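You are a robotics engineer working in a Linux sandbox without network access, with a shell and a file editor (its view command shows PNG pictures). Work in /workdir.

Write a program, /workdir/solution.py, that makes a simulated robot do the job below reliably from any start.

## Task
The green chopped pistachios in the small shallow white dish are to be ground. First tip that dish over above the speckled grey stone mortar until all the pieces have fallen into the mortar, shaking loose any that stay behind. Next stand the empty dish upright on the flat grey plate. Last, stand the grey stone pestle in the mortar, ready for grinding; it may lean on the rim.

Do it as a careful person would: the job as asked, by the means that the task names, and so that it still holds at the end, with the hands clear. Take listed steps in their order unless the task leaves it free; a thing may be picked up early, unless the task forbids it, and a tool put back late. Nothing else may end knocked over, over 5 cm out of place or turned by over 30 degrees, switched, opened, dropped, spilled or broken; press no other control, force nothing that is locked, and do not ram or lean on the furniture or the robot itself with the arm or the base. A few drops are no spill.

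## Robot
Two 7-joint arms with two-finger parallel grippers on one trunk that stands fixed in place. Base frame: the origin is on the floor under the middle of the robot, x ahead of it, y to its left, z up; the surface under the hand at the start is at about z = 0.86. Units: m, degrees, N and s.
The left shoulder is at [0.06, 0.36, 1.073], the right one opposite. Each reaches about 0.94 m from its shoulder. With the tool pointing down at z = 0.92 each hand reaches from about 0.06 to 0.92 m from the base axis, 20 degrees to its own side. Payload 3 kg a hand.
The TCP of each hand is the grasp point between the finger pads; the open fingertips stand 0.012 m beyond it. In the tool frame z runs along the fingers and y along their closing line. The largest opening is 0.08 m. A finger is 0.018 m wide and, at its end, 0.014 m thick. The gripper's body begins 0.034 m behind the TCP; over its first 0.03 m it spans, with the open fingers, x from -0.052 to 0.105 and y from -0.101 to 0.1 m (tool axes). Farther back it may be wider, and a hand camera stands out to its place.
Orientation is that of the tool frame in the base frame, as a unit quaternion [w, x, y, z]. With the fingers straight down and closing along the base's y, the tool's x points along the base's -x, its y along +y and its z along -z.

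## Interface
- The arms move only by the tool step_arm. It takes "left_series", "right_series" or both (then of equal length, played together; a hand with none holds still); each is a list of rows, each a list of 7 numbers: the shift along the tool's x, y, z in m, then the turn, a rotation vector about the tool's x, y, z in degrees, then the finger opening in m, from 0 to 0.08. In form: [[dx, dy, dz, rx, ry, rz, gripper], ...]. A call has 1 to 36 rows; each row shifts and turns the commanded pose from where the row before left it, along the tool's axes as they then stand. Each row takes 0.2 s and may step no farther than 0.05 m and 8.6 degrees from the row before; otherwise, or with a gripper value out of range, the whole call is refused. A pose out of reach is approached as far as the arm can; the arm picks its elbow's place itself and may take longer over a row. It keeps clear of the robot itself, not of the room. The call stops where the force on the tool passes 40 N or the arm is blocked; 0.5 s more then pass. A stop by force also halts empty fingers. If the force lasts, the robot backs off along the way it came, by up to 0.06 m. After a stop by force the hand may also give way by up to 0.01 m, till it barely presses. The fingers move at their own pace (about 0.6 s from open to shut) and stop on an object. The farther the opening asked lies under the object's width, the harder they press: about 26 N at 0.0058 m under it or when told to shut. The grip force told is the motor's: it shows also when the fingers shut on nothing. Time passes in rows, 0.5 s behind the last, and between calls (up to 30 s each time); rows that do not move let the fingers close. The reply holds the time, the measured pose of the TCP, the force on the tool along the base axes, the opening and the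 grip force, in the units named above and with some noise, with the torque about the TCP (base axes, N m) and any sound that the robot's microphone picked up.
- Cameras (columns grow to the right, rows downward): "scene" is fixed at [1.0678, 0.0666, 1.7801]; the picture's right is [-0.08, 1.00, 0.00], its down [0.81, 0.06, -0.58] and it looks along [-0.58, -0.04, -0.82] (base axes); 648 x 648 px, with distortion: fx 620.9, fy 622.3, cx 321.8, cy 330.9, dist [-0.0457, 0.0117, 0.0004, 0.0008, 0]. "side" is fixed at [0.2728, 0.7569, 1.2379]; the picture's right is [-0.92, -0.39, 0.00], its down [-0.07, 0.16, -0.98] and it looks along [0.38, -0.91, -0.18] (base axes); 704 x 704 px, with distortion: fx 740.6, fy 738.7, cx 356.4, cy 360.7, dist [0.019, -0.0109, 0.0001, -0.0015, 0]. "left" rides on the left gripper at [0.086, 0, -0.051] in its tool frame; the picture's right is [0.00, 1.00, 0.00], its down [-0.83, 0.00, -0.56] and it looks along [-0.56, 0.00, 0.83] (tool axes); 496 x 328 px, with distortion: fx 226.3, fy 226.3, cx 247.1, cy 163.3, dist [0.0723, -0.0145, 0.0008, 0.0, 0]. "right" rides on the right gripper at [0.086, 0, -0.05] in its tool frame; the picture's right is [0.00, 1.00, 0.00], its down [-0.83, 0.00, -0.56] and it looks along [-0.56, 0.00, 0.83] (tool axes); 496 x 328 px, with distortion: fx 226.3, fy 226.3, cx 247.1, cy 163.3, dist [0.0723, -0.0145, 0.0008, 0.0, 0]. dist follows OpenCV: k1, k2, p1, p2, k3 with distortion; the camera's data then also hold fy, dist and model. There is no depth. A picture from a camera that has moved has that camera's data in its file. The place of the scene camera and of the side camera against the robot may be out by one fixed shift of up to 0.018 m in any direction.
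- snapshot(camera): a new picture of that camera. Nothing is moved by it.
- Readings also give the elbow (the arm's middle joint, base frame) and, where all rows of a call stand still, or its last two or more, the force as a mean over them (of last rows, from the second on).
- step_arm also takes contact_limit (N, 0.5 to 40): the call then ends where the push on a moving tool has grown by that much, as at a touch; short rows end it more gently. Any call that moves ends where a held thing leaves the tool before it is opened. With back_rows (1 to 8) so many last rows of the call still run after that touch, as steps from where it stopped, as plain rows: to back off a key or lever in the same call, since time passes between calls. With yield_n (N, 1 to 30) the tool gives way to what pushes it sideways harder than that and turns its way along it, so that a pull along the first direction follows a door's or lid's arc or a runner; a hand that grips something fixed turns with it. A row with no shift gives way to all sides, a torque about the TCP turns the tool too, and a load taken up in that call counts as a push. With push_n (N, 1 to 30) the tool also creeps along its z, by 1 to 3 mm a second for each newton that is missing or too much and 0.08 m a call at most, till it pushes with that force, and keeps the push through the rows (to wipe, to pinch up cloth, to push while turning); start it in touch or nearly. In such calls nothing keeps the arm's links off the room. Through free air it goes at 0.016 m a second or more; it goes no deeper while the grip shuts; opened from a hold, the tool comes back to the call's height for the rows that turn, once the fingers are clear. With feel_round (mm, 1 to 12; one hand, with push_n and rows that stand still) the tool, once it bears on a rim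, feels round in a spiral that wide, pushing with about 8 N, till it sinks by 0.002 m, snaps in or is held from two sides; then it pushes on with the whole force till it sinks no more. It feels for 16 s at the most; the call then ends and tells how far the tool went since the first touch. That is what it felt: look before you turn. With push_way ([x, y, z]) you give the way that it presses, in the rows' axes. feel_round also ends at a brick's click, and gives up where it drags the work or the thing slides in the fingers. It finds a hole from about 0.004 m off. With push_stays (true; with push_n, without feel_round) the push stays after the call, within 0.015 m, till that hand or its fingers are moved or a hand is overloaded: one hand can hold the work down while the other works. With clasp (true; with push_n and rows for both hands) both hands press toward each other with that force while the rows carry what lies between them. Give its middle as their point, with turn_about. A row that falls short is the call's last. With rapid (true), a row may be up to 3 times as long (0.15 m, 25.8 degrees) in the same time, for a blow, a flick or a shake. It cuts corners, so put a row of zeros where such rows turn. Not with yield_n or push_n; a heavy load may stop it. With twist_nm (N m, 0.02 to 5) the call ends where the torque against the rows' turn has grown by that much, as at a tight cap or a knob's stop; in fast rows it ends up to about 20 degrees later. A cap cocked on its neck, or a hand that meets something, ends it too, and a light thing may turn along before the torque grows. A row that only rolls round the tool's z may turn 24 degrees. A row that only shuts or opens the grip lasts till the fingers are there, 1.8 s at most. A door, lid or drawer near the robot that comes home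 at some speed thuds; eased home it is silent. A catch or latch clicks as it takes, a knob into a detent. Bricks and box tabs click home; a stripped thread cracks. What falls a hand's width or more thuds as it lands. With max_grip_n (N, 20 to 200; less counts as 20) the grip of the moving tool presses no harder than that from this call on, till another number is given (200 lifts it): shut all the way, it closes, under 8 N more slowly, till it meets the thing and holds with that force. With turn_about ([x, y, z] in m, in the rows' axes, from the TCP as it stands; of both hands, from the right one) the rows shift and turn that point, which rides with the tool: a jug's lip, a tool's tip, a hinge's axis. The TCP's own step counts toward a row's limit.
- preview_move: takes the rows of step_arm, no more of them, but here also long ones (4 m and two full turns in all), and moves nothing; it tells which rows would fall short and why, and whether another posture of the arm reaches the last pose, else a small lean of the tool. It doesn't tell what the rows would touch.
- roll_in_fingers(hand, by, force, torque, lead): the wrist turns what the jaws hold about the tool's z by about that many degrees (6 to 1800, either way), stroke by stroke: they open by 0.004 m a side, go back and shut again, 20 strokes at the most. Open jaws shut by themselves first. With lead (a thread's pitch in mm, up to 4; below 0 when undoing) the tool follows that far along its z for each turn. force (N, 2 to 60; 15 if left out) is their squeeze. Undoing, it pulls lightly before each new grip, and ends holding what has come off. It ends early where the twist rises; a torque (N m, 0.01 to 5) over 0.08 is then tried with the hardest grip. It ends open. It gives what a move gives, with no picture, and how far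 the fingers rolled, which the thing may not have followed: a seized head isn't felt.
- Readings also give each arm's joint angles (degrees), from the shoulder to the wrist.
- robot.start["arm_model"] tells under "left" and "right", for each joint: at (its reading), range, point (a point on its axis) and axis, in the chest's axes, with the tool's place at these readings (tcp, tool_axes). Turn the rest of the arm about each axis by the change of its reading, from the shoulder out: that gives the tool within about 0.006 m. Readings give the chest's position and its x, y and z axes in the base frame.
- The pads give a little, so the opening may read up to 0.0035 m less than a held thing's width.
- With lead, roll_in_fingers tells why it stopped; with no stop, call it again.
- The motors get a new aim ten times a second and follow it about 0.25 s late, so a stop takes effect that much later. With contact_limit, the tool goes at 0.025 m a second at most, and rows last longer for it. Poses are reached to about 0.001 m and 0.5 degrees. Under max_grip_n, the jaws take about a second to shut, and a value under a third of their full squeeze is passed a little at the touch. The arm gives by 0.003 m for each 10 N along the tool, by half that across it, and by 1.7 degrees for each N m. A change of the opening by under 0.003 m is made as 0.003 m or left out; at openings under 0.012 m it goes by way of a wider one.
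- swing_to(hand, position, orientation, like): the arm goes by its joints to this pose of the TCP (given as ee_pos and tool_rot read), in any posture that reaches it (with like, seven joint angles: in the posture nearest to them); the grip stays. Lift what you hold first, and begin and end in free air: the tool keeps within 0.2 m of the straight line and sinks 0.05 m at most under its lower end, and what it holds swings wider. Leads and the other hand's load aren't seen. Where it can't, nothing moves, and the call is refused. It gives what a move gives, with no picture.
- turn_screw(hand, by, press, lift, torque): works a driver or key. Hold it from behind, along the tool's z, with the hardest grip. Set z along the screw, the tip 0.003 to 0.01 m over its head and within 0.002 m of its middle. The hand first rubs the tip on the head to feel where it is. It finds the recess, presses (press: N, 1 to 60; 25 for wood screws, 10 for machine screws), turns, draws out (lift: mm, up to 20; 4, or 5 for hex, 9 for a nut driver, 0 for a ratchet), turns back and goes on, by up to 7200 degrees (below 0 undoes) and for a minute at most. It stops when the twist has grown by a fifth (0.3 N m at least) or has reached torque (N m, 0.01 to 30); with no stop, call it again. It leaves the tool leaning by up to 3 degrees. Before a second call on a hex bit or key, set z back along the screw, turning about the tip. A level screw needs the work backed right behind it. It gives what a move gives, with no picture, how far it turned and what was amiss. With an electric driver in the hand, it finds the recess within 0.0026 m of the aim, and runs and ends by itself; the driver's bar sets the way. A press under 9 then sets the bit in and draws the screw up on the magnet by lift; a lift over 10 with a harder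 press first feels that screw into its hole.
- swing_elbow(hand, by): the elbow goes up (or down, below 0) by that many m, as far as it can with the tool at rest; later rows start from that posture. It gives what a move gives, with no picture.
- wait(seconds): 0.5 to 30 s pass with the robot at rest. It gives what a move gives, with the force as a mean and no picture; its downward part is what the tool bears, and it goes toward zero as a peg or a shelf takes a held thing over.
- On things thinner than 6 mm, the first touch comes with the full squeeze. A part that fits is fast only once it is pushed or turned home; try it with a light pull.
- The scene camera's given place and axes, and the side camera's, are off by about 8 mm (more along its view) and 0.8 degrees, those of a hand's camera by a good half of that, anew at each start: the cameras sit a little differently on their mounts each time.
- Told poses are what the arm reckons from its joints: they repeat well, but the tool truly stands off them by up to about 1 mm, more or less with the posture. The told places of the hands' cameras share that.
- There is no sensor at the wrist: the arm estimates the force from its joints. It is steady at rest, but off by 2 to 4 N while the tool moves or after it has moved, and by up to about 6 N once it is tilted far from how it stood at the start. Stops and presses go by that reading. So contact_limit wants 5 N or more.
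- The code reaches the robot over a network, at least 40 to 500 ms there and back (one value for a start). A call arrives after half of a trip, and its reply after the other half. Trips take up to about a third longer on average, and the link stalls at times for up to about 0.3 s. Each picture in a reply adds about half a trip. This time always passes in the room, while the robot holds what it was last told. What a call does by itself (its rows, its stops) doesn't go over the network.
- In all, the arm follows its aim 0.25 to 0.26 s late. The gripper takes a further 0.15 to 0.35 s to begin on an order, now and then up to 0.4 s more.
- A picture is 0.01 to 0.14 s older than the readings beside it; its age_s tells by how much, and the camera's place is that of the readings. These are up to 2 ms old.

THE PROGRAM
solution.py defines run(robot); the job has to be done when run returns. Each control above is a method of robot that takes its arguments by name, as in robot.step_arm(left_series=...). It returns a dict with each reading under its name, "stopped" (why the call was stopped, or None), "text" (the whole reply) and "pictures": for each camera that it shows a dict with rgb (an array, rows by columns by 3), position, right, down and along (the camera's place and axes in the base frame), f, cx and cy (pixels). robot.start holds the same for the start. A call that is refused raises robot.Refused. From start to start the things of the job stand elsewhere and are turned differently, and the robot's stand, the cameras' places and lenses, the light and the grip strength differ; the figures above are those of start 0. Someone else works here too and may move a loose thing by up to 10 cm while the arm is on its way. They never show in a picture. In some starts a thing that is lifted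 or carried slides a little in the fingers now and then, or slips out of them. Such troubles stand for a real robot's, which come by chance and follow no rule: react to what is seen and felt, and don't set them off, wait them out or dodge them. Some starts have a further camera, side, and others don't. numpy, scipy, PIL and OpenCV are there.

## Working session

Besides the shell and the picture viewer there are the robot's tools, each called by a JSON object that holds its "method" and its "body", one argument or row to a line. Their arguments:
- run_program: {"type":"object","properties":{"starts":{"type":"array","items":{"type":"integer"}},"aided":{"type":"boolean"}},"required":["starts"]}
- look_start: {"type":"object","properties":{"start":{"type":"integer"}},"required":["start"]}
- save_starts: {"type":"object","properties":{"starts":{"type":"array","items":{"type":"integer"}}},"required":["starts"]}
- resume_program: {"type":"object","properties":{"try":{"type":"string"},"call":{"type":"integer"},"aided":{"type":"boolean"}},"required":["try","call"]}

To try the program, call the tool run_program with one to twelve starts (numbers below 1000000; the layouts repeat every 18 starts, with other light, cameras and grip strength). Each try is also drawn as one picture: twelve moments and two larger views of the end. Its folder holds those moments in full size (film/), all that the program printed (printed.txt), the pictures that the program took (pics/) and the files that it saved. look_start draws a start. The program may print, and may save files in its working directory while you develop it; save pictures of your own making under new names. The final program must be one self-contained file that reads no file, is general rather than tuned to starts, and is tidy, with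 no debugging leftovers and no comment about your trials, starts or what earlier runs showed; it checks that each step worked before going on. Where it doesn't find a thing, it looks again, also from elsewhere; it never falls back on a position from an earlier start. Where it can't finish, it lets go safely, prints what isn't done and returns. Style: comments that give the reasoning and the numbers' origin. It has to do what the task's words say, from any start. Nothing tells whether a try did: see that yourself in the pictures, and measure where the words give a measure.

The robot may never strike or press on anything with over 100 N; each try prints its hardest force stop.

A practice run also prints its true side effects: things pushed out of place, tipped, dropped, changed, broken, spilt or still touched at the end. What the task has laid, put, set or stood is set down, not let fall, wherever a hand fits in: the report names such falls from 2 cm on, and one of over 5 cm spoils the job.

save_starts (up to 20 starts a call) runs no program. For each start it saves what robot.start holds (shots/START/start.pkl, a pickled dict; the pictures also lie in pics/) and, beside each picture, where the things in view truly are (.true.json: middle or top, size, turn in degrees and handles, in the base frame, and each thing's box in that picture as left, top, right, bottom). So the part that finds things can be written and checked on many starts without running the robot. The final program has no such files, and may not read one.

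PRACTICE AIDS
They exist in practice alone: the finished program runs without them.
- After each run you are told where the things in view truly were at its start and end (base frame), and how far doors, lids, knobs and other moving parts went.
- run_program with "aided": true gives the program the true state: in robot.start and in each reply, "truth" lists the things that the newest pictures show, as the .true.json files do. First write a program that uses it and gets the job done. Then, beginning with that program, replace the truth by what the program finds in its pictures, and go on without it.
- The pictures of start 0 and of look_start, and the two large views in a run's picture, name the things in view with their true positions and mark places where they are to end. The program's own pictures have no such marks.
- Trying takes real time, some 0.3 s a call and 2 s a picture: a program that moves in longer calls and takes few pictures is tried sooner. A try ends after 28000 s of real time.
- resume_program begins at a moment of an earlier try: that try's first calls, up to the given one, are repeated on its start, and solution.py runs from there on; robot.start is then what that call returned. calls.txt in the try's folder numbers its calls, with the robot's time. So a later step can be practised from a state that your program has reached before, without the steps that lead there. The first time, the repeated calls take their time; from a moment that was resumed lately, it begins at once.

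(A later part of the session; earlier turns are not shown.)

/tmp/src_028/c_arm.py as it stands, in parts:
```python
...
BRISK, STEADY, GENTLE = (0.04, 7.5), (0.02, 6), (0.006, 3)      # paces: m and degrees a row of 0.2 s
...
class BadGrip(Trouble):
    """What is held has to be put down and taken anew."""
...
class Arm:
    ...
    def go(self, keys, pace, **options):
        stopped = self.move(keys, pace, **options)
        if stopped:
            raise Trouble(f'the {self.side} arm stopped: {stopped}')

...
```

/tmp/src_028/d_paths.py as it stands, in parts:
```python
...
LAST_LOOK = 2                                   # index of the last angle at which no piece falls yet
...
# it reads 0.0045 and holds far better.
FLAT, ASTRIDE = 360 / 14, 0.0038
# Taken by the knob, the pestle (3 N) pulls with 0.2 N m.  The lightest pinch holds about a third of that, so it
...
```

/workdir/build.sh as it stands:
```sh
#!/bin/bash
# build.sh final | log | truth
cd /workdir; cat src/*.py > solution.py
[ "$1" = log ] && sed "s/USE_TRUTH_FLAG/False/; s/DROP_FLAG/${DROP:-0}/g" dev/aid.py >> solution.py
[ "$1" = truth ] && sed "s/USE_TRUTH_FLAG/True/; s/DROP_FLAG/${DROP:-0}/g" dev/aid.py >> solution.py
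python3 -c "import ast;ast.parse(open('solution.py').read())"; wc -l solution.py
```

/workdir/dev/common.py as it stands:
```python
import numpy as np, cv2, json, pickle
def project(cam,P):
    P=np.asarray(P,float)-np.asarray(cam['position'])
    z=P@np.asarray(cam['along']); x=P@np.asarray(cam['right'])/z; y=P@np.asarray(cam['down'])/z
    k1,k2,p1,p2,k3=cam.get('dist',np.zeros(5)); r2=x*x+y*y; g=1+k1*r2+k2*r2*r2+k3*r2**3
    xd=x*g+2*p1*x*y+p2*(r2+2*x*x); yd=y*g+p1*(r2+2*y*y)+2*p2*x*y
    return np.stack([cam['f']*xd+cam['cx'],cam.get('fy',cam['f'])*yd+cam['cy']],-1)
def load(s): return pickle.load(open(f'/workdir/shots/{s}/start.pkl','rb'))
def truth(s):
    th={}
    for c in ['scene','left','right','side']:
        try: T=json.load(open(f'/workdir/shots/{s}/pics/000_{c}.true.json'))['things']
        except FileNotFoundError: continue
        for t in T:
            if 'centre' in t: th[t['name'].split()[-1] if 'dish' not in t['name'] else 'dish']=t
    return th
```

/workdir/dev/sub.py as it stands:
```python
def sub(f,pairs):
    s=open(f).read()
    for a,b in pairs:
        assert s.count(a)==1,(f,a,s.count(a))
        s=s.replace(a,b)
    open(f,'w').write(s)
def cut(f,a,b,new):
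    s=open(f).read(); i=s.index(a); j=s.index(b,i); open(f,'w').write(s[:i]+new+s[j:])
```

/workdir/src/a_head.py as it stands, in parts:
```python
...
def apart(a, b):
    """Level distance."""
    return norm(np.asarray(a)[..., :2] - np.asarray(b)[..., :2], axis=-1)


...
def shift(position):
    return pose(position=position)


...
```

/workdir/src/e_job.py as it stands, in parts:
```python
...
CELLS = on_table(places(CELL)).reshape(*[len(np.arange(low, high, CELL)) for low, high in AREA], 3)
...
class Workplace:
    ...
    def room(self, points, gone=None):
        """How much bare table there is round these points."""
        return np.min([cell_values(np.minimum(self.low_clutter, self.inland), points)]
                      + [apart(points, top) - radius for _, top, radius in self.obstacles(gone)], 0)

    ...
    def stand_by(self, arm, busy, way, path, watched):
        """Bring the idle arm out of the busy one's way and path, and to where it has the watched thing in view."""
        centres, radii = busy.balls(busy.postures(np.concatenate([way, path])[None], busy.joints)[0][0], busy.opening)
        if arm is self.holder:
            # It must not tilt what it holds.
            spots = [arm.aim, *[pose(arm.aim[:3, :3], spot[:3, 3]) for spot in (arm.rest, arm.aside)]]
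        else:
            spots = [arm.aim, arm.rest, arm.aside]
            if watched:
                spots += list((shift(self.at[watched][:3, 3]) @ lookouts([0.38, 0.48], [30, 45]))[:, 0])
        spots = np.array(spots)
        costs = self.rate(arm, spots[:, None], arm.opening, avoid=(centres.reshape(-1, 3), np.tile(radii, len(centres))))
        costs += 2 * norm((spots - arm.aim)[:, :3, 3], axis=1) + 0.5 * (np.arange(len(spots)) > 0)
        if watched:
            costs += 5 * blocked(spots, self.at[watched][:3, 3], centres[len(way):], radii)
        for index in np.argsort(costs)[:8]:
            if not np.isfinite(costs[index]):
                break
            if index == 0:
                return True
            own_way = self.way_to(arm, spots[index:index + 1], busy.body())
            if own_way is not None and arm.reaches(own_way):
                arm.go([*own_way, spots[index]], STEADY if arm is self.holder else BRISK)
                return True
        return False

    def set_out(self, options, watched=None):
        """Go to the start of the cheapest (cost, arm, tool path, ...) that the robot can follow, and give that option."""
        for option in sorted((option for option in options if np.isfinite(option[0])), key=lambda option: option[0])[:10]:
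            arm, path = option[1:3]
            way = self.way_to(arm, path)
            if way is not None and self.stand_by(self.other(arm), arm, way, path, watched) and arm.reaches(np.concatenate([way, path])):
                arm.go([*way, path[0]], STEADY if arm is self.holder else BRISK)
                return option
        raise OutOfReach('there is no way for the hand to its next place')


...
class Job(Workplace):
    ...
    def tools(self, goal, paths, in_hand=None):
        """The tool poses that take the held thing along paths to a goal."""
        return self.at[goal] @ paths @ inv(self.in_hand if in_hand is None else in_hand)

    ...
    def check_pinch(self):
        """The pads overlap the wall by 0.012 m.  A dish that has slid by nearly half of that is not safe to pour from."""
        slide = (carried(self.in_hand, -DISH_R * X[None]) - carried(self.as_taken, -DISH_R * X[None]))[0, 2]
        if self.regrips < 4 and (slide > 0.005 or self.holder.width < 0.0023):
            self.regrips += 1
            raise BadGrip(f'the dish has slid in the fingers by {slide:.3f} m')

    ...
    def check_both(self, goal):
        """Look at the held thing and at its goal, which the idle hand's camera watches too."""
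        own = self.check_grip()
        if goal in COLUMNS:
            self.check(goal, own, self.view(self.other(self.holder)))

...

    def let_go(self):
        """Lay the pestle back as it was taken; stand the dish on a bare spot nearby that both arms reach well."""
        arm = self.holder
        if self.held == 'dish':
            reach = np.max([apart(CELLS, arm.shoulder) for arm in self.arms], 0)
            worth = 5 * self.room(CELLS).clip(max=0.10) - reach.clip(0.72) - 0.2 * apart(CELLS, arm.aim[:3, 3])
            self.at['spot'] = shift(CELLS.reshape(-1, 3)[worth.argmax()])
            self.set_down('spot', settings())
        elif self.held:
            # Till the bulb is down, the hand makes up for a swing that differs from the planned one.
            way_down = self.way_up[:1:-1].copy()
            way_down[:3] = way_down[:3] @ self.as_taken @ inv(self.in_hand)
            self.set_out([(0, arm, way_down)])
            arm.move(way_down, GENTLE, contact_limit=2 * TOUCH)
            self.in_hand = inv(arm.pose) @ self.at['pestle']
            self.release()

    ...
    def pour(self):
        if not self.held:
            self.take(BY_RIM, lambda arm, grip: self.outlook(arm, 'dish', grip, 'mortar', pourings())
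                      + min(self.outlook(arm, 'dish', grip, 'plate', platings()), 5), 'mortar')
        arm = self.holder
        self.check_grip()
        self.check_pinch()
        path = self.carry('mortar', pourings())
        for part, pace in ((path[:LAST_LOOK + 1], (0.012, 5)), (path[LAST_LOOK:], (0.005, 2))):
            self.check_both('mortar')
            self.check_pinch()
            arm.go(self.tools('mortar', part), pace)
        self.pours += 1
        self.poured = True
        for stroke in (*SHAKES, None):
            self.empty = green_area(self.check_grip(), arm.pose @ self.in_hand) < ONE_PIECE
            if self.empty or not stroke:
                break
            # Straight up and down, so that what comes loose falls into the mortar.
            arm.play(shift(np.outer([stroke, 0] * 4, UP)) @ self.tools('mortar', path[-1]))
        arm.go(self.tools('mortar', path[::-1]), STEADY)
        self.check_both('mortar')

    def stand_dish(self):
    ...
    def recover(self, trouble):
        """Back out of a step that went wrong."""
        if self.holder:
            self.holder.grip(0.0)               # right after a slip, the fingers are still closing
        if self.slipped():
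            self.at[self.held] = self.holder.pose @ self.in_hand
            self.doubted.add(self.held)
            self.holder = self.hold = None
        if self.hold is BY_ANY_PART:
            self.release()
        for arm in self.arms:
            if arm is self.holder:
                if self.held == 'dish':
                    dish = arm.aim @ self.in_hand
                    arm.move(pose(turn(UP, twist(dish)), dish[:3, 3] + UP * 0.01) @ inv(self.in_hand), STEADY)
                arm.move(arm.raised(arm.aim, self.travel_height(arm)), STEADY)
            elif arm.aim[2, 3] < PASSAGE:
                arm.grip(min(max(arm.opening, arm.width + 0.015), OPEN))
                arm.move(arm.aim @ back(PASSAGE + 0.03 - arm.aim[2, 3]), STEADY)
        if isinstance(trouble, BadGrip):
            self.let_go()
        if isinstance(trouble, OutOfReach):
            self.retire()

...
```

```bash
cd /workdir; cat dev/ds.py; cat dev/aid.py
```

```text
exec(open('dev/rp.py').read())
import re
n=0; tot=0
for r in RUNS:
    L=pickle.load(open(r+'/log.pkl','rb')); seq=[]; last=None; holds=[]
    for e in L:
        for c in e['calls']:
            if c[0]=='held' and c[1]=='dish' and 'dish' in e['truth']:
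                st=c[3]; tc=(inv(e['tool'])@np.r_[e['truth']['dish']['centre'],1])[:3]; nom=carried(st['as_taken'],CENTRE['dish'][None])[0]
                d=1000*(tc-nom)
                if 'pour' in e['tag'] and e['tag'].startswith('check_grip<pour') and (last is None or e['t']-last>14 or not holds or (len(holds[-1])<4 and e['tool'][2,3]<.93)): holds.append([]) if e['tool'][2,3]<.93 else None
                if not holds: holds.append([])
                holds[-1].append((e['t'],e['width'],d[2],d[0])); last=e['t']
    G=re.findall(r'G=([\d.]+)',' '.join(l for l in open(r+'/trace.txt') if 'take<pour' in l)); G=max(map(float,G)) if G else 0
    for h in holds:
        h=np.array(h); n+=1; tot+=h[-1,0]-h[0,0]
        if np.ptp(h[:,1])>.0004 or np.abs(h[:,2]).max()>2.5: print(r[5:].replace('_start','s'),f'G{G:.0f}',' '.join(f'{t-h[0,0]:.0f}:{w*1e4:.0f}/{z:.0f}' for t,w,z,x in h))
print(n,tot)


# ======== development wrapper: truth in place of sight, with a log
import pickle, time, sys
TRUTH = {}; LOG = []; JOB = []; CALLS = []
USE_TRUTH = USE_TRUTH_FLAG
def _take(rep):
    for t in rep.get('truth', []) or []:
        if 'centre' in t:
            n = 'dish' if t['name'].startswith('dish') else t['name'].split()[-1]
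            if n in RESTING: TRUTH[n] = t
    return rep
def true_pose(name, T=None):
    t = (T or TRUTH)[name]; c = np.array(t['centre'])
    if name == 'dish': return shift(c + UP * 0.0145)
    if name == 'pestle':
        a = unit(np.array(t['handles'][0]) - c); az = bearing(a)
        R = turn(UP, az) @ turn(Y, PESTLE_SLOPE - t['tilt'] if a[2] > .2 else PESTLE_SLOPE)
        if a[2] > .2: R = turn(UP, az) @ turn(Y, -np.degrees(np.arcsin(a[2])) - 2)
        return pose(R, c - R[:, 0] * PESTLE_MIDDLE)
    return shift(on_table(c))
CENTRE = {'dish': UP * -0.0145, 'pestle': X * PESTLE_MIDDLE, 'mortar': UP * 0.045, 'plate': UP * 0.01}
def _err(name, p): return np.round(1000 * (carried(p, CENTRE[name][None])[0] - TRUTH[name]['centre']), 1) if name in TRUTH else ''
def _tag():
    f = sys._getframe(2); tag = []
    while f.f_code.co_name not in ('run', 'work') and f.f_back:
        if f.f_code.co_name not in ('play', 'move', 'go', '<listcomp>', '<genexpr>', 'views'): tag.append(f.f_code.co_name)
        f = f.f_back
    return '<'.join(tag)
def note(*a): CALLS.append(' '.join(map(str, a)))
class Proxy:
    def __init__(s, r): s.r = r; s.start = _take(r.start); s.Refused = r.Refused; s.t = 0
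    def step_arm(s, **k):
        rep = _take(s.r.step_arm(**k)); h = 'left' if 'left_series' in k else 'right'; s.t = rep['t']; extra = ''
        if JOB and JOB[0].held in TRUTH and JOB[0].holder.side == h:
            j = JOB[0]; P = pose(Rotation.from_quat(np.roll(rep[h + '_tool_rot'], -1)).as_matrix(), rep[h + '_ee_pos'])
            extra = f'held err={_err(j.held, P @ j.in_hand)} tilt={TRUTH[j.held]["tilt"]}'
        note(f"t={rep['t']} {h[0]} {_tag()} n={len(k[h+'_series'])} p={rep[h+'_ee_pos']} w={rep[h+'_width']} G={rep[h+'_grip_force']} F={rep[h+'_force']} q={np.round(rep[h+'_joint angles']).astype(int)} {extra} {rep['stopped'] and rep['stopped'][:90] or ''}", [l for l in rep['text'].split('\n') if 'sound' in l or 'heard' in l] or '')
        return rep
    def swing_to(s, **k):
        try: rep = _take(s.r.swing_to(**k))
        except s.Refused as e: note('swing refused', e); print('swing refused', e); raise
        s.t = rep['t']; note(f"t={rep['t']} swing {k['hand']} {rep['stopped']}"); return rep
    def preview_move(s, **k):
        rep = s.r.preview_move(**k)
        if 'short' in rep['text']: note('  preview', rep['text'][:200])
        return rep
    def snapshot(s, **k): return _take(s.r.snapshot(**k))
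    def __getattr__(s, n): return getattr(s.r, n)
_view = Workplace.view
def view(self, arm, picture=None):
    picture = picture or self.robot.snapshot(camera=arm.side)['pictures'][arm.side]
    v = _view(self, arm, picture); JOB[:] = [self]
    v.number = len(LOG)
    LOG.append(dict(tag=_tag(), side=arm.side, picture=picture, clear=v.clear.copy(), shift=arm.camera_shift, tool=arm.pose, width=arm.width, truth=dict(TRUTH), t=self.robot.t, calls=[]))
    return v
Workplace.view = view
def _state(j): return dict(at=dict(j.at), held=j.held, holder_pose=j.holder and j.holder.pose, in_hand=j.in_hand, as_taken=j.as_taken, poured=j.poured, pestle_put_in=j.pestle_raised)
_find = Workplace.find
def find(self, name, view, near):
    t0 = time.process_time()
    out = ((true_pose(name), 1.0) if name in TRUTH else (np.eye(4), 0.)) if USE_TRUTH else _find(self, name, view, near)
    note(f'    find {name} #{view.number} {LOG[view.number]["side"]} q={out[1]:.2f} err={_err(name, out[0])} p={np.round(out[0][:3,3],3)} cpu={time.process_time()-t0:.1f}')
    LOG[view.number]['calls'].append(('find', name, near, _state(self), out))
    return out
Workplace.find = find
def _held(name, real):
    def fit(view, tool, as_taken):
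        t0 = time.process_time(); out = (real(view, tool, as_taken), 1.0)
        if USE_TRUTH and name == 'dish': out = (shift((inv(tool) @ shift(TRUTH[name]['centre']))[:3, 3] - carried(as_taken, CENTRE[name][None])[0]) @ as_taken, 1.0)
        elif USE_TRUTH:
            t = TRUTH[name]; c = (inv(tool) @ shift(t['centre']))[:3, 3]; x = unit((carried(as_taken, X[None] * PESTLE_KNOB)[0] - c) * [1, 0, 1]); y = as_taken[:3, 1]
            out = (pose(np.c_[x, y, np.cross(x, y)], c * [1, 0, 1] - x * PESTLE_MIDDLE), 1.0)
        note(f'    held {name} #{view.number} q={out[1]:.2f} err={_err(name, tool @ out[0])} moved={np.round(1000 * (out[0] - as_taken)[:3, 3], 1)} cpu={time.process_time()-t0:.1f}')
        LOG[view.number]['calls'].append(('held', name, None, _state(JOB[0]), out))
        return out[0]
    return fit
fit_held_dish = _held('dish', fit_held_dish); fit_held_pestle = _held('pestle', fit_held_pestle)
_green_area = green_area
def green_area(view, dish):
    out = _green_area(view, dish); note(f'    pieces #{view.number} {out:.2f}')
    LOG[view.number]['calls'].append(('pieces', 'dish', dish, _state(JOB[0]), out))
    return out
if DROP_FLAG:
    _cs = Job.check_swing
    def check_swing(self):
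        _cs(self)
        if not hasattr(self, 'dropped'):
            self.dropped = True; a = self.holder
            if DROP_FLAG > 1: a.move(a.raised(a.aim, a.aim[2, 3] + DROP_FLAG / 100), STEADY)
            a.grip(0.05); a.move(a.raised(a.aim, a.aim[2, 3] + .05), STEADY); a.grip(0.0); raise Trouble('test drop')
    Job.check_swing = check_swing
_print = print
SAID = []
def print(*a):
    note(*a); SAID.append(a)
    if SAID.count(a) < 4: _print(f't={JOB[0].robot.t if JOB else 0}', *[str(x).replace('Trying again: ','').replace('; the commanded pose is now the measured one','')[:150] for x in a])
_run = run
def run(robot):
    TRUTH.clear(); LOG.clear(); CALLS.clear(); JOB.clear(); SAID.clear()
    try: _run(Proxy(robot))
    finally:
        pickle.dump(LOG, open('log.pkl', 'wb')); open('trace.txt', 'w').write('\n'.join(CALLS) + '\n')
        if JOB: pickle.dump((JOB[0].low_clutter, JOB[0].tall_clutter, JOB[0].inland), open('maps.pkl', 'wb'))
        if 'pestle' in TRUTH: _print('pestle lean', round(np.degrees(np.arccos(min((TRUTH['pestle']['centre'][2] - .9035) / .0565, 1)))), 'radial', round(1000 * apart(TRUTH['pestle']['centre'], TRUTH['mortar']['centre'])))
```

```bash
cd /workdir; export OMP_NUM_THREADS=1; head -20 dev/rp.py; for r in runs/02[4-9]_start*; do [ -f $r/trace.txt ] && echo -n "$(grep -E 'grip<(better_pinch<)?take<(pour|stand_dish)' $r/trace.txt | grep -oE 'w=0\.00[0-9]+' | sed 's/w=0.00//' | tr '\n' ' ')| "; done; echo; RUNS="runs/02[4-9]_start*" python dev/ds.py 2>&1 | tail -30
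```

```text
"""replay of logged vision calls"""
import sys,os,time,pickle,glob,types; sys.path.insert(0,'dev')
from common import load,truth
for f in sorted(glob.glob('src/*.py')): exec(compile(open(f).read(),f,'exec'))
RUNS=[r for p in os.environ.get('RUNS','015 016 024 S_').split() for r in sorted(glob.glob(f'runs/{p}*')) if os.path.exists(r+'/log.pkl')]
CENTRE={'dish':UP*-0.0145,'pestle':X*PESTLE_MIDDLE,'mortar':UP*0.045,'plate':UP*0.01}
def mkview(e):
    v=View(e['picture'],e['tool'][:3,:3]@e['shift']); v.clear=e['clear'].copy(); return v
_wo=View.without
def wo(self,*a):
    v=_wo(self,*a); self.child=v; return v
View.without=wo
def wp(st):
    w=Workplace.__new__(Workplace); w.at=dict(st['at']); w.hold=st['held'] and types.SimpleNamespace(name=st['held'])
    w.holder=st['held'] and types.SimpleNamespace(pose=st['holder_pose']); w.in_hand=st['in_hand']; w.as_taken=st['as_taken']; w.poured=st['poured']; w.pestle_raised=st['pestle_put_in']; w.low_clutter=np.ones(CELLS.shape[:2]); return w
def calls(kind,name,runs=None):
    for r in runs or RUNS:
        for i,e in enumerate(pickle.load(open(r+'/log.pkl','rb'))):
            for c in e['calls']:
                if c[0]==kind and c[1]==name: yield r[5:].replace('_start','s'),i,e,c
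27 42 | 4 | 44 | 44 | 34 42 | 29 44 43 | 4 | 42 | 37 44 | 39 | 28 45 | 24 44 | 32 41 | 39 | 36 42 | 32 43 | 36 42 | 37 43 | 42 | 42 | 42 4 36 4 | 39 | 42 36 42 | 46 | 44 | 41 | 42 | 42 | 28 45 | 42 | 43 | 3 42 | 41 41 | 41 | 37 4 | 27 44 | 36 44 | 44 29 44 | 27 43 | 27 37 44 | 44 | 41 | 
0 0
```

```bash
cd /workdir; export OMP_NUM_THREADS=1; RUNS="024 025 026 027 028 029" python dev/ds.py 2>&1 | tail -30
```

```text
024s1 G44 0:42/-0 8:38/2 12:32/2 19:29/2 25:17/12 32:17/13 34:17/12
024s15 G28 0:42/1 8:42/1 12:42/1 19:42/2 26:42/1 39:34/1 41:34/1
024s17 G40 0:38/8 9:38/8 12:38/9
024s17 G40 0:43/-0 9:42/0 14:38/1 22:38/1 29:34/1 39:34/1 43:34/1
024s7 G41 0:40/1 8:25/2 11:25/2 18:25/1 24:25/2 34:25/2 35:22/4
025s56 G39 0:45/-0 7:42/2 11:34/2 19:34/2 26:34/2 34:34/3 37:34/3
026s64 G34 0:42/-0 8:34/1 13:34/1 21:34/0 27:34/-0 36:32/1 38:32/1
026s65 G29 0:42/0 9:40/1 13:38/1 18:40/0 21:40/1 26:32/1 30:32/1 34:32/1 38:32/1 43:32/1 47:32/2 51:32/1 56:32/0 60:32/2 64:32/1 69:32/1 73:32/2 77:32/2 82:32/0 86:32/1 91:32/1 96:26/2 99:26/2 104:26/2 108:24/5 122:24/5 124:24/5
026s65 G29 0:36/0 9:26/1 13:20/8 25:20/9 28:20/9
027s65 G29 0:38/11 8:32/10 10:32/11
027s66 G21 0:46/-0 10:38/0 14:38/-1 24:34/-1 31:38/-0 42:38/0 45:38/1
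027s69 G45 0:38/3 7:38/1 11:38/2 22:38/2 28:38/1 39:38/1 42:38/1
027s70 G22 0:42/-0 5:42/0 9:42/-0 20:42/0 27:42/1 40:37/1 43:37/1
028s65 G29 0:42/0 9:42/1 12:42/-0 23:42/0 29:24/6 37:24/6 39:24/7
028s70 G22 0:41/-0 5:33/1 9:24/6 21:25/7 24:25/8
028s70 G22 0:41/0 9:33/2 13:33/1 24:33/1 31:28/1 44:26/5 47:25/4
029s76 G29 0:36/13
029s76 G29 0:44/-0 9:44/0 12:44/0 22:44/1 28:44/1 36:39/1 38:34/1
029s78 G28 0:37/1 6:24/6 16:24/6 19:24/6
029s78 G28 0:44/0 5:44/0 8:44/0 19:41/-1 26:41/1 34:34/1 37:34/2
029s80 G42 0:41/0 7:26/1 10:23/1 21:23/1
49 1930.1999999999996
```

```bash
cd /workdir; ls runs/029_start80 runs/029_start80/film; cat runs/029_start80/printed.txt | head -12; grep -il "dropped" -r runs/*/*.txt | head
```

```text
runs/029_start80:
calls.txt
film
film.png
log.pkl
maps.pkl
pics
printed.txt
solution.py
trace.txt

runs/029_start80/film:
00_0s.png
01_8s.png
02_14s.png
03_20s.png
04_26s.png
05_33s.png
06_33s.png
07_42s.png
08_49s.png
09_54s.png
10_61s.png
11_61s.png
t=48.7 the right arm stopped: stopped in row 23 (right hand): the held thing left the tool.
t=49.4 there is no way for the hand to its next place.
t=60.8 there is no way for the hand to its next place.
t=60.8 there is no way for the hand to its next place.
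t=60.8 Giving up: too many steps went wrong.
t=60.8 Not done: the dish is not on the plate; the pestle does not stand in the mortar.
pestle lean 116 radial 210
```

```bash
cd /workdir; cp -r src /tmp/src_033
python - <<'EOF'
exec(open('dev/sub.py').read())
sub('src/e_job.py', [
("arm.go([*own_way, spots[index]], STEADY if arm is self.holder else BRISK)", "arm.go([*own_way, spots[index]], BRISK)"),
("arm.go([*way, path[0]], STEADY if arm is self.holder else BRISK)", "arm.go([*way, path[0]], BRISK)"),
('''        """The pads overlap the wall by 0.012 m.  A dish that has slid by nearly half of that is not safe to pour from."""
''', '''        """A dish is not safe to pour from once it has rolled onto a flat, or slid by nearly half of the pads' 0.012 m."""
'''),
("(slide > 0.005 or self.holder.width < 0.0023)", "(slide > 0.005 or self.holder.width < ON_FLAT)"),
("raise BadGrip(f'the dish has slid in the fingers by {slide:.3f} m')", "raise BadGrip('the dish has shifted in the fingers')"),
('''    def let_go(self):
        """Lay the pestle back as it was taken; stand the dish on a bare spot nearby that both arms reach well."""
''', '''    def let_go(self, for_reach):
        """Lay the pestle back as it was taken; stand the dish on a bare spot that is near, or that both arms reach well."""
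'''),
('''            reach = np.max([apart(CELLS, arm.shoulder) for arm in self.arms], 0)
            worth = 5 * self.room(CELLS).clip(max=0.10) - reach.clip(0.72) - 0.2 * apart(CELLS, arm.aim[:3, 3])
            self.at['spot'] = shift(CELLS.reshape(-1, 3)[worth.argmax()])
''', '''            way = apart(CELLS, (arm.aim @ self.in_hand)[:3, 3])
            reach = np.max([apart(CELLS, each.shoulder) for each in self.arms], 0).clip(0.72)
            worth = 5 * self.room(CELLS).clip(max=0.10) - (reach + 0.2 * way if for_reach else way)
            self.at['spot'] = shift(CELLS.reshape(-1, 3)[worth.argmax()])
'''),
("            self.let_go()\n", "            self.let_go(isinstance(trouble, OutOfReach))\n"),
("(path[LAST_LOOK:], (0.005, 2))", "(path[LAST_LOOK:], (0.006, 2.5))"),
('''        arm.go(self.tools('mortar', path[::-1]), STEADY)
        self.check_both('mortar')
''', '''        arm.go(self.tools('mortar', path[LAST_LOOK:][::-1]), BRISK)
'''),
])
sub('src/d_paths.py', [("FLAT, ASTRIDE = 360 / 14, 0.0038", "FLAT, ON_FLAT, ASTRIDE = 360 / 14, 0.0030, 0.0038")])
EOF
./build.sh log
```

```text
1610 solution.py
```

```bash
cd /workdir; python - <<'EOF'
exec(open('dev/sub.py').read())
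sub('src/e_job.py', [
('''        arm.go(self.tools('mortar', path[LAST_LOOK:][::-1]), BRISK)
''', '''        arm.go(self.tools('mortar', path[LAST_LOOK:][::-1]), BRISK)
        self.check_both('mortar')
''')])
EOF
./build.sh log; cat src/b_vision.py | sed -n 1,215p
```

```text
1611 solution.py

# ---------------------------------------------------------------- pictures

SCATTER = heading(np.arange(24) * 137.5) * np.sqrt(np.linspace(0.02, 1, 24))[:, None]      # spread over a unit disc


def blur(image, sigma):
    return cv2.GaussianBlur(image, (0, 0), sigma)


class View:
    """A picture with its camera, and the maps that the shape fits sample.

    Brightness and colour are taken as logarithms, so that differences are ratios and hold in any light.
    """

    def __init__(self, picture, shift=0.0):
        self.eye = np.array(picture['position'], float) + shift
        self.axes = np.array([picture['right'], picture['down'], picture['along']], float)
        self.focal = np.array([picture['f'], picture.get('fy', picture['f'])])
        self.centre = np.array([picture['cx'], picture['cy']])
        self.dist = picture.get('dist', np.zeros(5))
        self.rgb = picture['rgb'].astype(np.float32)
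        self.clear = np.ones(self.rgb.shape[:2], np.uint8)
        self.needed = 0.85

    def project(self, points):
        """Pixels (column, row) of points; those behind or far beside the camera land outside the picture."""
        local = (points - self.eye) @ self.axes.T
        x, y = np.moveaxis(local[..., :2] / np.maximum(local[..., 2:], 1e-4), -1, 0)
        k1, k2, p1, p2, k3 = self.dist
        r2 = np.minimum(x * x + y * y, 2.5)       # the lens polynomial holds only about as far as the corners
        gain = 1 + r2 * (k1 + r2 * (k2 + r2 * k3))
        bent = np.stack([x * gain + 2 * p1 * x * y + p2 * (r2 + 2 * np.minimum(x * x, r2)),
                         y * gain + 2 * p2 * x * y + p1 * (r2 + 2 * np.minimum(y * y, r2))], -1)
        bent[(x * x + y * y > 2.5) | (local[..., 2] < 0.01)] = -9
        return bent * self.focal + self.centre

    def sample(self, points, *maps):
        """For each point: whether it is in clear view, and the value of each map there."""
        where = np.moveaxis(self.project(points), -1, 0)[::-1]
        seen = ndimage.map_coordinates(self.clear, where, order=0) > 0
        return [seen] + [ndimage.map_coordinates(m, where, order=1) for m in maps]

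    def hide(self, corners):
        """Leave out what the convex body with these corners covers."""
        pixels = self.project(corners)
        pixels = pixels[np.abs(pixels - self.centre).max(1) < 8 * self.focal[0]]
        if len(pixels) > 2:
            cv2.fillConvexPoly(self.clear, cv2.convexHull(np.round(pixels).astype(np.int32)), 0)

    def hide_balls(self, centres, radii):
        for outline in circle(self, centres, unit(centres - self.eye), radii[:, None, None] * 1.1, 12)[0]:
            self.hide(outline)

    def without(self, bodies, needed):
        """A copy with convex bodies left out, in which this share of a shape has to show."""
        view = copy.copy(self)
        view.clear, view.needed = self.clear.copy(), needed
        for corners in bodies:
            view.hide(corners)
        return view

    def through(self, rim, needed):
        """A copy of just what shows through an opening."""
        view = self.without([rim], needed)
        view.clear = self.clear - view.clear
        return view

    def share(self, values, seen):
        """Mean over the points in view; a shape of which too little shows counts for less."""
        return np.sum(values * seen, -1) / np.maximum(seen.sum(-1), self.needed * seen.shape[-1])

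    def pixel(self, points):
        """Size of a pixel at these points."""
        return norm(points - self.eye, axis=-1, keepdims=True) / self.focal[0]

    @cached_property
    def raw(self):
        return np.log(self.rgb.mean(2) + 20)       # the offset keeps the grain of dark parts small

    @cached_property
    def light(self):
        return blur(self.raw, 0.8)

    @cached_property
    def even(self):
        """Brightness with the speckle evened out and the edges kept."""
        return blur(cv2.medianBlur(self.raw, 5), 0.6)

    @cached_property
    def tint(self):
        """log(green/red) and log(green/blue), against the picture's bright, pale parts (marble, robot)."""
        red, green, blue = np.moveaxis(np.log(blur(self.rgb, 1.0) + 12), -1, 0)
        tint = np.stack([green - red, green - blue])
        pale = (self.light > np.percentile(self.light, 70)) & (np.abs(tint).max(0) < 0.3)
        return tint - (np.median(tint[:, pale], axis=1)[:, None, None] if pale.any() else 0)

    @cached_property
    def grey(self):
        return ramp(np.abs(self.tint).max(0), 0.24, 0.14)

    @cached_property
    def green(self):
        """Pistachio colour: yellowish green, unlike both the pure green ramekin and the yellow foods."""
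        over_red, over_blue = self.tint
        return ramp(over_blue, 0.15, 0.3) * ramp(over_red, 0.0, 0.06) * ramp(over_red / np.maximum(over_blue, 0.1), 0.8, 0.55)

    @cached_property
    def speckle(self):
        """Contrast of light and dark specks side by side, which no edge or shadow has, less the camera's grain."""
        size = np.clip(0.009 * self.focal[0] / max(self.eye[2] - TABLE - MORTAR_H, 0.05), 7, 21)      # specks are up to 0.009 m wide
        fine, window = blur(self.raw, 0.7), np.ones((int(size) | 1,) * 2, np.uint8)
        specks = np.minimum(*[blur(cv2.morphologyEx(fine, kind, window), 1.5) for kind in (cv2.MORPH_TOPHAT, cv2.MORPH_BLACKHAT)])
        level = np.exp(self.even)
        return np.maximum(specks - 1.5 * np.median(specks * level) / level, 0)

    @cached_property
    def stone(self):
        return ramp(self.speckle, 0.004, 0.02) * self.grey

    @cached_property
    def plain(self):
        """Grey or white surface without edges; the median passes over the marble's thin veins."""
        detail = cv2.medianBlur(np.abs(self.light - blur(self.raw, 2.5)), 5)
        return ramp(detail, 0.022, 0.010) * self.grey


def climb(score, guess, step, rounds):
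    """Maximise score(candidates, coarseness) on ever finer lattices; coarseness halves from 1."""
    guess, step = np.array(guess, float), np.array(step, float)
    offsets = lattice(*[range(-2, 3) if len(guess) <= 3 else range(-1, 2)] * len(guess))
    offsets = offsets[np.argsort(np.abs(offsets).sum(1), kind='stable')]      # a tie stays put
    for coarse in 0.5 ** np.arange(rounds):
        for _ in range(4):
            candidates = guess + offsets * step * coarse
            values = score(candidates, coarse)
            guess = candidates[values.argmax()]
            if np.abs(offsets[values.argmax()]).max() < np.abs(offsets).max():
                break
    return guess, values.max()


def search(score, candidates, step, rounds, tries=3, spacing=0.04):
    """Climb from the best few candidates that lie apart; gives the best fit and its score."""
    values = np.concatenate([score(part, 1.0) for part in np.array_split(candidates, len(candidates) // 2000 + 1)])
    fits = []
    for _ in range(tries):
        best = candidates[values.argmax()]
        fits.append(climb(score, best, step, rounds))
        values[apart(candidates, best) < spacing] = -np.inf
    return max(fits, key=lambda fit: fit[1])


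def places(step, near=None, within=0.13):
    """Lattice of (x, y) over the whole table, or round a place as far as a thing may have been moved."""
    if near is None:
        return lattice(*[np.arange(low, high, step) for low, high in AREA])
    span = np.arange(-within, within + step / 2, step)
    return np.asarray(near)[:2] + lattice(span, span)


def across(view, points, normals, width, *maps):
    """Each map's values a width (at least 1.3 pixels) inside and outside an outline."""
    reach = normals * np.maximum(width, 1.3 * view.pixel(points))
    inner, outer = view.sample(points - reach, *maps), view.sample(points + reach, *maps)
    return [inner[0] & outer[0]] + inner[1:] + outer[1:]


def step_across(view, points, normals, width, image):
    """The sharp part of the rise in brightness outward; the even slope of a soft shadow cancels."""
    seen, inner, outer = across(view, points, normals, width, image)
    seen_far, far_inner, far_outer = across(view, points, 2.5 * normals, width, image)
    return seen & seen_far, (outer - inner) - (far_outer - far_inner) / 2.5


def circle(view, centres, axes, radius, count):
    """Points of circles, with their outward normals as the camera sees them."""
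    first = unit(np.cross(axes, [0.6, 0.8, 0.01]))[..., None, :]
    second = np.cross(axes[..., None, :], first)
    angle = np.linspace(0, 2 * np.pi, count, endpoint=False)[:, None]
    spokes = np.cos(angle) * first + np.sin(angle) * second
    points = centres[:, None] + radius * spokes
    normals = unit(np.cross(points - view.eye, np.cross(axes[..., None, :], spokes)))
    return points, normals * np.sign(dot(normals, spokes))


def stone_score(view, points, normals, core, width):
    """How well speckled stone fills an outline, with bright marble round it."""
    seen, stone, light = view.sample(core, view.stone, view.even)
    filled = view.share(stone, seen)
    shade = np.sum(light * seen, 1, keepdims=True) / np.maximum(seen.sum(1, keepdims=True), 1)
    seen, stone, grey, light = view.sample(points + normals * (width + 4 * view.pixel(points)), view.stone, view.grey, view.even)
    free = view.share((1 - stone) * grey * ramp(light - shade, -0.3, 0.1), seen)
    return filled * free


def stone_evidence(view, points, normals, core, width):
    """Signs for an outline less signs against it, so that nothing is gained by sliding it into or out of view.

    The speckle tells the stone from its shadow; the sharp edge helps where a far camera blurs the speckle away.
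    """
    seen, inner, outer = across(view, points + 0.0025 * normals, 2 * normals, width, view.speckle)
    signs = seen * ((inner - outer) / (inner + outer + 0.01) - 0.3)
    seen, rise = step_across(view, points, normals, width, view.even)
    signs += 0.6 * seen * np.tanh(rise / 0.12)
    seen, stone = view.sample(core, view.stone)
    return signs.mean(1) + np.mean(seen * (stone - 0.5), 1) + 0.5 * stone_score(view, points, normals, core, width)


def round_outline(view, poses, rings, count):
    """Points and normals of the outline of a round thing, given as rings (radius, height), and points inside it."""
    origin, axis = poses[:, None, :3, 3], poses[:, None, :3, 2]
    sight = unit(origin + axis * rings[:, 1].mean() - view.eye)
    side = unit(np.cross(sight, axis) + 1e-6)
```

{"method": "run_program", "body": {
  "starts": [80,7,56,65,70,78,81,82],
  "aided": true
}}

```text
start 80: the program ran to its end; ended at 179 s after 135 calls; force stops 0; side effects: none; picture: runs/034_start80/film.png
truly, at the start (base frame, m): dish of chopped pistachios middle [0.727, 0.062, 0.875], turned 16.0 degrees; mortar middle [0.565, -0.019, 0.905], turned 82.0 degrees; side plate middle [0.558, -0.267, 0.87], turned -122.0 degrees; pestle middle [0.583, 0.19, 0.879], turned -17.0 degrees; mortar top [0.565, -0.019, 0.884], turned 82.0 degrees
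truly, at the end (base frame, m): dish of chopped pistachios middle [0.556, -0.266, 0.881], turned 170.0 degrees; mortar middle [0.565, -0.019, 0.905], turned 82.0 degrees; side plate middle [0.558, -0.267, 0.87], turned -122.0 degrees; pestle middle [0.557, 0.016, 0.956], turned -75.0 degrees; mortar top [0.565, -0.019, 0.884], turned 82.0 degrees
truly, parts that move: utensil drawer slides from 0 (shut) to 340 (open) mm: 0 at the start, 0 to 0 on the way, 0 at the end; kitchen scale tare button slides from 0 (shut) to 2 (open) mm: -0 at the start, -0 to -0 on the way, -0 at the end
t=23.8 the dish has shifted in the fingers.
t=113.5 the left arm stopped: stopped in row 10 (left hand): the held thing left the tool.
t=125.2 the pestle is no longer where it was.
t=177.4 The job is done.
pestle lean 22 radial 36

start 7: the program ran to its end; ended at 144 s after 100 calls; force stops 0; side effects: none; picture: runs/034_start7/film.png
truly, at the start (base frame, m): dish of chopped pistachios middle [0.764, 0.158, 0.875], turned 7.0 degrees; mortar middle [0.6, 0.083, 0.905], turned 178.0 degrees; side plate middle [0.593, -0.269, 0.87], turned 72.0 degrees; pestle middle [0.859, 0.324, 0.879], turned 24.0 degrees; mortar top [0.6, 0.083, 0.884], turned 178.0 degrees
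truly, at the end (base frame, m): dish of chopped pistachios middle [0.592, -0.266, 0.881], turned 25.0 degrees; mortar middle [0.6, 0.083, 0.905], turned 178.0 degrees; side plate middle [0.593, -0.269, 0.87], turned 72.0 degrees; pestle middle [0.636, 0.102, 0.954], turned -150.0 degrees; mortar top [0.6, 0.083, 0.884], turned 178.0 degrees
truly, parts that move: kitchen scale tare button slides from 0 (shut) to 2 (open) mm: -0 at the start, -0 to -0 on the way, -0 at the end; utensil drawer slides from 0 (shut) to 340 (open) mm: 0 at the start, 0 to 0 on the way, 0 at the end
t=142.9 The job is done.
pestle lean 27 radial 41

start 56: the program ran to its end; ended at 150 s after 101 calls; force stops 0; side effects: none; picture: runs/034_start56/film.png
truly, at the start (base frame, m): dish of chopped pistachios middle [0.871, 0.272, 0.875], turned 4.0 degrees; mortar middle [0.602, 0.093, 0.905], turned 108.0 degrees; side plate middle [0.652, -0.226, 0.87], turned -101.0 degrees; pestle middle [0.581, 0.333, 0.879], turned -28.0 degrees; mortar top [0.602, 0.093, 0.884], turned 108.0 degrees
truly, at the end (base frame, m): dish of chopped pistachios middle [0.651, -0.225, 0.881], turned -32.0 degrees; mortar middle [0.602, 0.093, 0.905], turned 108.0 degrees; side plate middle [0.652, -0.226, 0.87], turned -101.0 degrees; pestle middle [0.592, 0.128, 0.956], turned -74.0 degrees; mortar top [0.602, 0.093, 0.884], turned 108.0 degrees
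truly, parts that move: kitchen scale tare button slides from 0 (shut) to 2 (open) mm: -0 at the start, -0 to -0 on the way, -0 at the end; utensil drawer slides from 0 (shut) to 340 (open) mm: 0 at the start, 0 to 0 on the way, 0 at the end
t=89.0 the left arm stopped: stopped in row 17 (left hand): the held thing left the tool.
t=147.2 The job is done.
pestle lean 22 radial 36

start 65: the program ran to its end; ended at 137 s after 97 calls; force stops 0; side effects: none; picture: runs/034_start65/film.png
truly, at the start (base frame, m): dish of chopped pistachios middle [0.861, 0.221, 0.875], turned -135.0 degrees; mortar middle [0.686, 0.021, 0.905], turned 170.0 degrees; side plate middle [0.611, -0.3, 0.87], turned 88.0 degrees; pestle middle [0.692, 0.172, 0.879], turned 168.0 degrees; mortar top [0.686, 0.021, 0.884], turned 170.0 degrees
truly, at the end (base frame, m): dish of chopped pistachios middle [0.608, -0.298, 0.881], turned -175.0 degrees; mortar middle [0.686, 0.021, 0.905], turned 170.0 degrees; side plate middle [0.611, -0.3, 0.87], turned 88.0 degrees; pestle middle [0.687, 0.059, 0.957], turned -97.0 degrees; mortar top [0.686, 0.021, 0.884], turned 170.0 degrees
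truly, parts that move: kitchen scale tare button slides from 0 (shut) to 2 (open) mm: -0 at the start, -0 to -0 on the way, -0 at the end; utensil drawer slides from 0 (shut) to 340 (open) mm: 0 at the start, 0 to 0 on the way, 0 at the end
t=76.5 the pestle is no longer where it was.
t=86.6 the pestle is no longer where it was.
t=135.0 The job is done.
pestle lean 19 radial 38

start 70: the program ran to its end; ended at 171 s after 102 calls; force stops 0; side effects: none; picture: runs/034_start70/film.png
truly, at the start (base frame, m): dish of chopped pistachios middle [0.769, 0.018, 0.875], turned -91.0 degrees; mortar middle [0.608, 0.159, 0.905], turned -170.0 degrees; side plate middle [0.482, -0.375, 0.87], turned 76.0 degrees; pestle middle [0.722, 0.216, 0.879], turned 95.0 degrees; mortar top [0.608, 0.159, 0.884], turned -170.0 degrees
truly, at the end (base frame, m): dish of chopped pistachios middle [0.486, -0.375, 0.881], turned -167.0 degrees; mortar middle [0.608, 0.159, 0.905], turned -170.0 degrees; side plate middle [0.482, -0.375, 0.87], turned 76.0 degrees; pestle middle [0.626, 0.193, 0.954], turned -115.0 degrees; mortar top [0.608, 0.159, 0.884], turned -170.0 degrees
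truly, parts that move: utensil drawer slides from 0 (shut) to 340 (open) mm: 0 at the start, 0 to 0 on the way, 0 at the end; kitchen scale tare button slides from 0 (shut) to 2 (open) mm: -0 at the start, -0 to -0 on the way, -0 at the end
t=80.2 the pestle is no longer where it was.
t=112.6 the left arm stopped: stopped in row 30 (left hand): the held thing left the tool.
t=167.3 The job is done.
pestle lean 27 radial 38

start 78: the program ran to its end; ended at 145 s after 94 calls; force stops 0; side effects: none; picture: runs/034_start78/film.png
truly, at the start (base frame, m): dish of chopped pistachios middle [0.819, 0.074, 0.875], turned -20.0 degrees; mortar middle [0.638, 0.018, 0.905], turned 175.0 degrees; side plate middle [0.605, -0.3, 0.87], turned -173.0 degrees; pestle middle [0.876, 0.247, 0.879], turned -159.0 degrees; mortar top [0.638, 0.018, 0.884], turned 175.0 degrees
truly, at the end (base frame, m): dish of chopped pistachios middle [0.608, -0.296, 0.881], turned -62.0 degrees; mortar middle [0.638, 0.018, 0.905], turned 175.0 degrees; side plate middle [0.605, -0.3, 0.87], turned -173.0 degrees; pestle middle [0.664, 0.043, 0.956], turned -135.0 degrees; mortar top [0.638, 0.018, 0.884], turned 175.0 degrees
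truly, parts that move: utensil drawer slides from 0 (shut) to 340 (open) mm: 0 at the start, 0 to 0 on the way, 0 at the end; kitchen scale tare button slides from 0 (shut) to 2 (open) mm: -0 at the start, -0 to -0 on the way, -0 at the end
t=85.8 the pestle is no longer where it was.
t=142.2 The job is done.
pestle lean 22 radial 36

start 81: the program ran to its end; ended at 118 s after 81 calls; force stops 0; side effects: none; picture: runs/034_start81/film.png
truly, at the start (base frame, m): dish of chopped pistachios middle [0.818, 0.084, 0.875], turned 0.0 degrees; mortar middle [0.536, 0.036, 0.905], turned 77.0 degrees; side plate middle [0.575, -0.351, 0.87], turned 24.0 degrees; pestle middle [0.551, 0.351, 0.879], turned 52.0 degrees; mortar top [0.536, 0.036, 0.884], turned 77.0 degrees
truly, at the end (base frame, m): dish of chopped pistachios middle [0.571, -0.345, 0.881], turned -119.0 degrees; mortar middle [0.536, 0.036, 0.905], turned 77.0 degrees; side plate middle [0.575, -0.351, 0.87], turned 24.0 degrees; pestle middle [0.55, 0.054, 0.94], turned -134.0 degrees; mortar top [0.536, 0.036, 0.884], turned 77.0 degrees
truly, parts that move: utensil drawer slides from 0 (shut) to 340 (open) mm: 0 at the start, 0 to 0 on the way, 0 at the end; kitchen scale tare button slides from 0 (shut) to 2 (open) mm: -0 at the start, -0 to -0 on the way, -0 at the end
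t=116.2 The job is done.
pestle lean 50 radial 23

start 82: the program ran to its end; ended at 150 s after 98 calls; force stops 0; side effects: none; picture: runs/034_start82/film.png
truly, at the start (base frame, m): dish of chopped pistachios middle [0.922, 0.275, 0.875], turned -134.0 degrees; mortar middle [0.543, -0.009, 0.905], turned 126.0 degrees; side plate middle [0.572, -0.285, 0.87], turned -156.0 degrees; pestle middle [0.694, 0.042, 0.879], turned 91.0 degrees; mortar top [0.543, -0.009, 0.884], turned 126.0 degrees
truly, at the end (base frame, m): dish of chopped pistachios middle [0.57, -0.285, 0.881], turned 146.0 degrees; mortar middle [0.543, -0.009, 0.905], turned 126.0 degrees; side plate middle [0.572, -0.285, 0.87], turned -156.0 degrees; pestle middle [0.534, -0.026, 0.944], turned 61.0 degrees; mortar top [0.543, -0.009, 0.884], turned 126.0 degrees
truly, parts that move: kitchen scale tare button slides from 0 (shut) to 2 (open) mm: -0 at the start, -0 to -0 on the way, -0 at the end
t=147.7 The job is done.
pestle lean 44 radial 19
```

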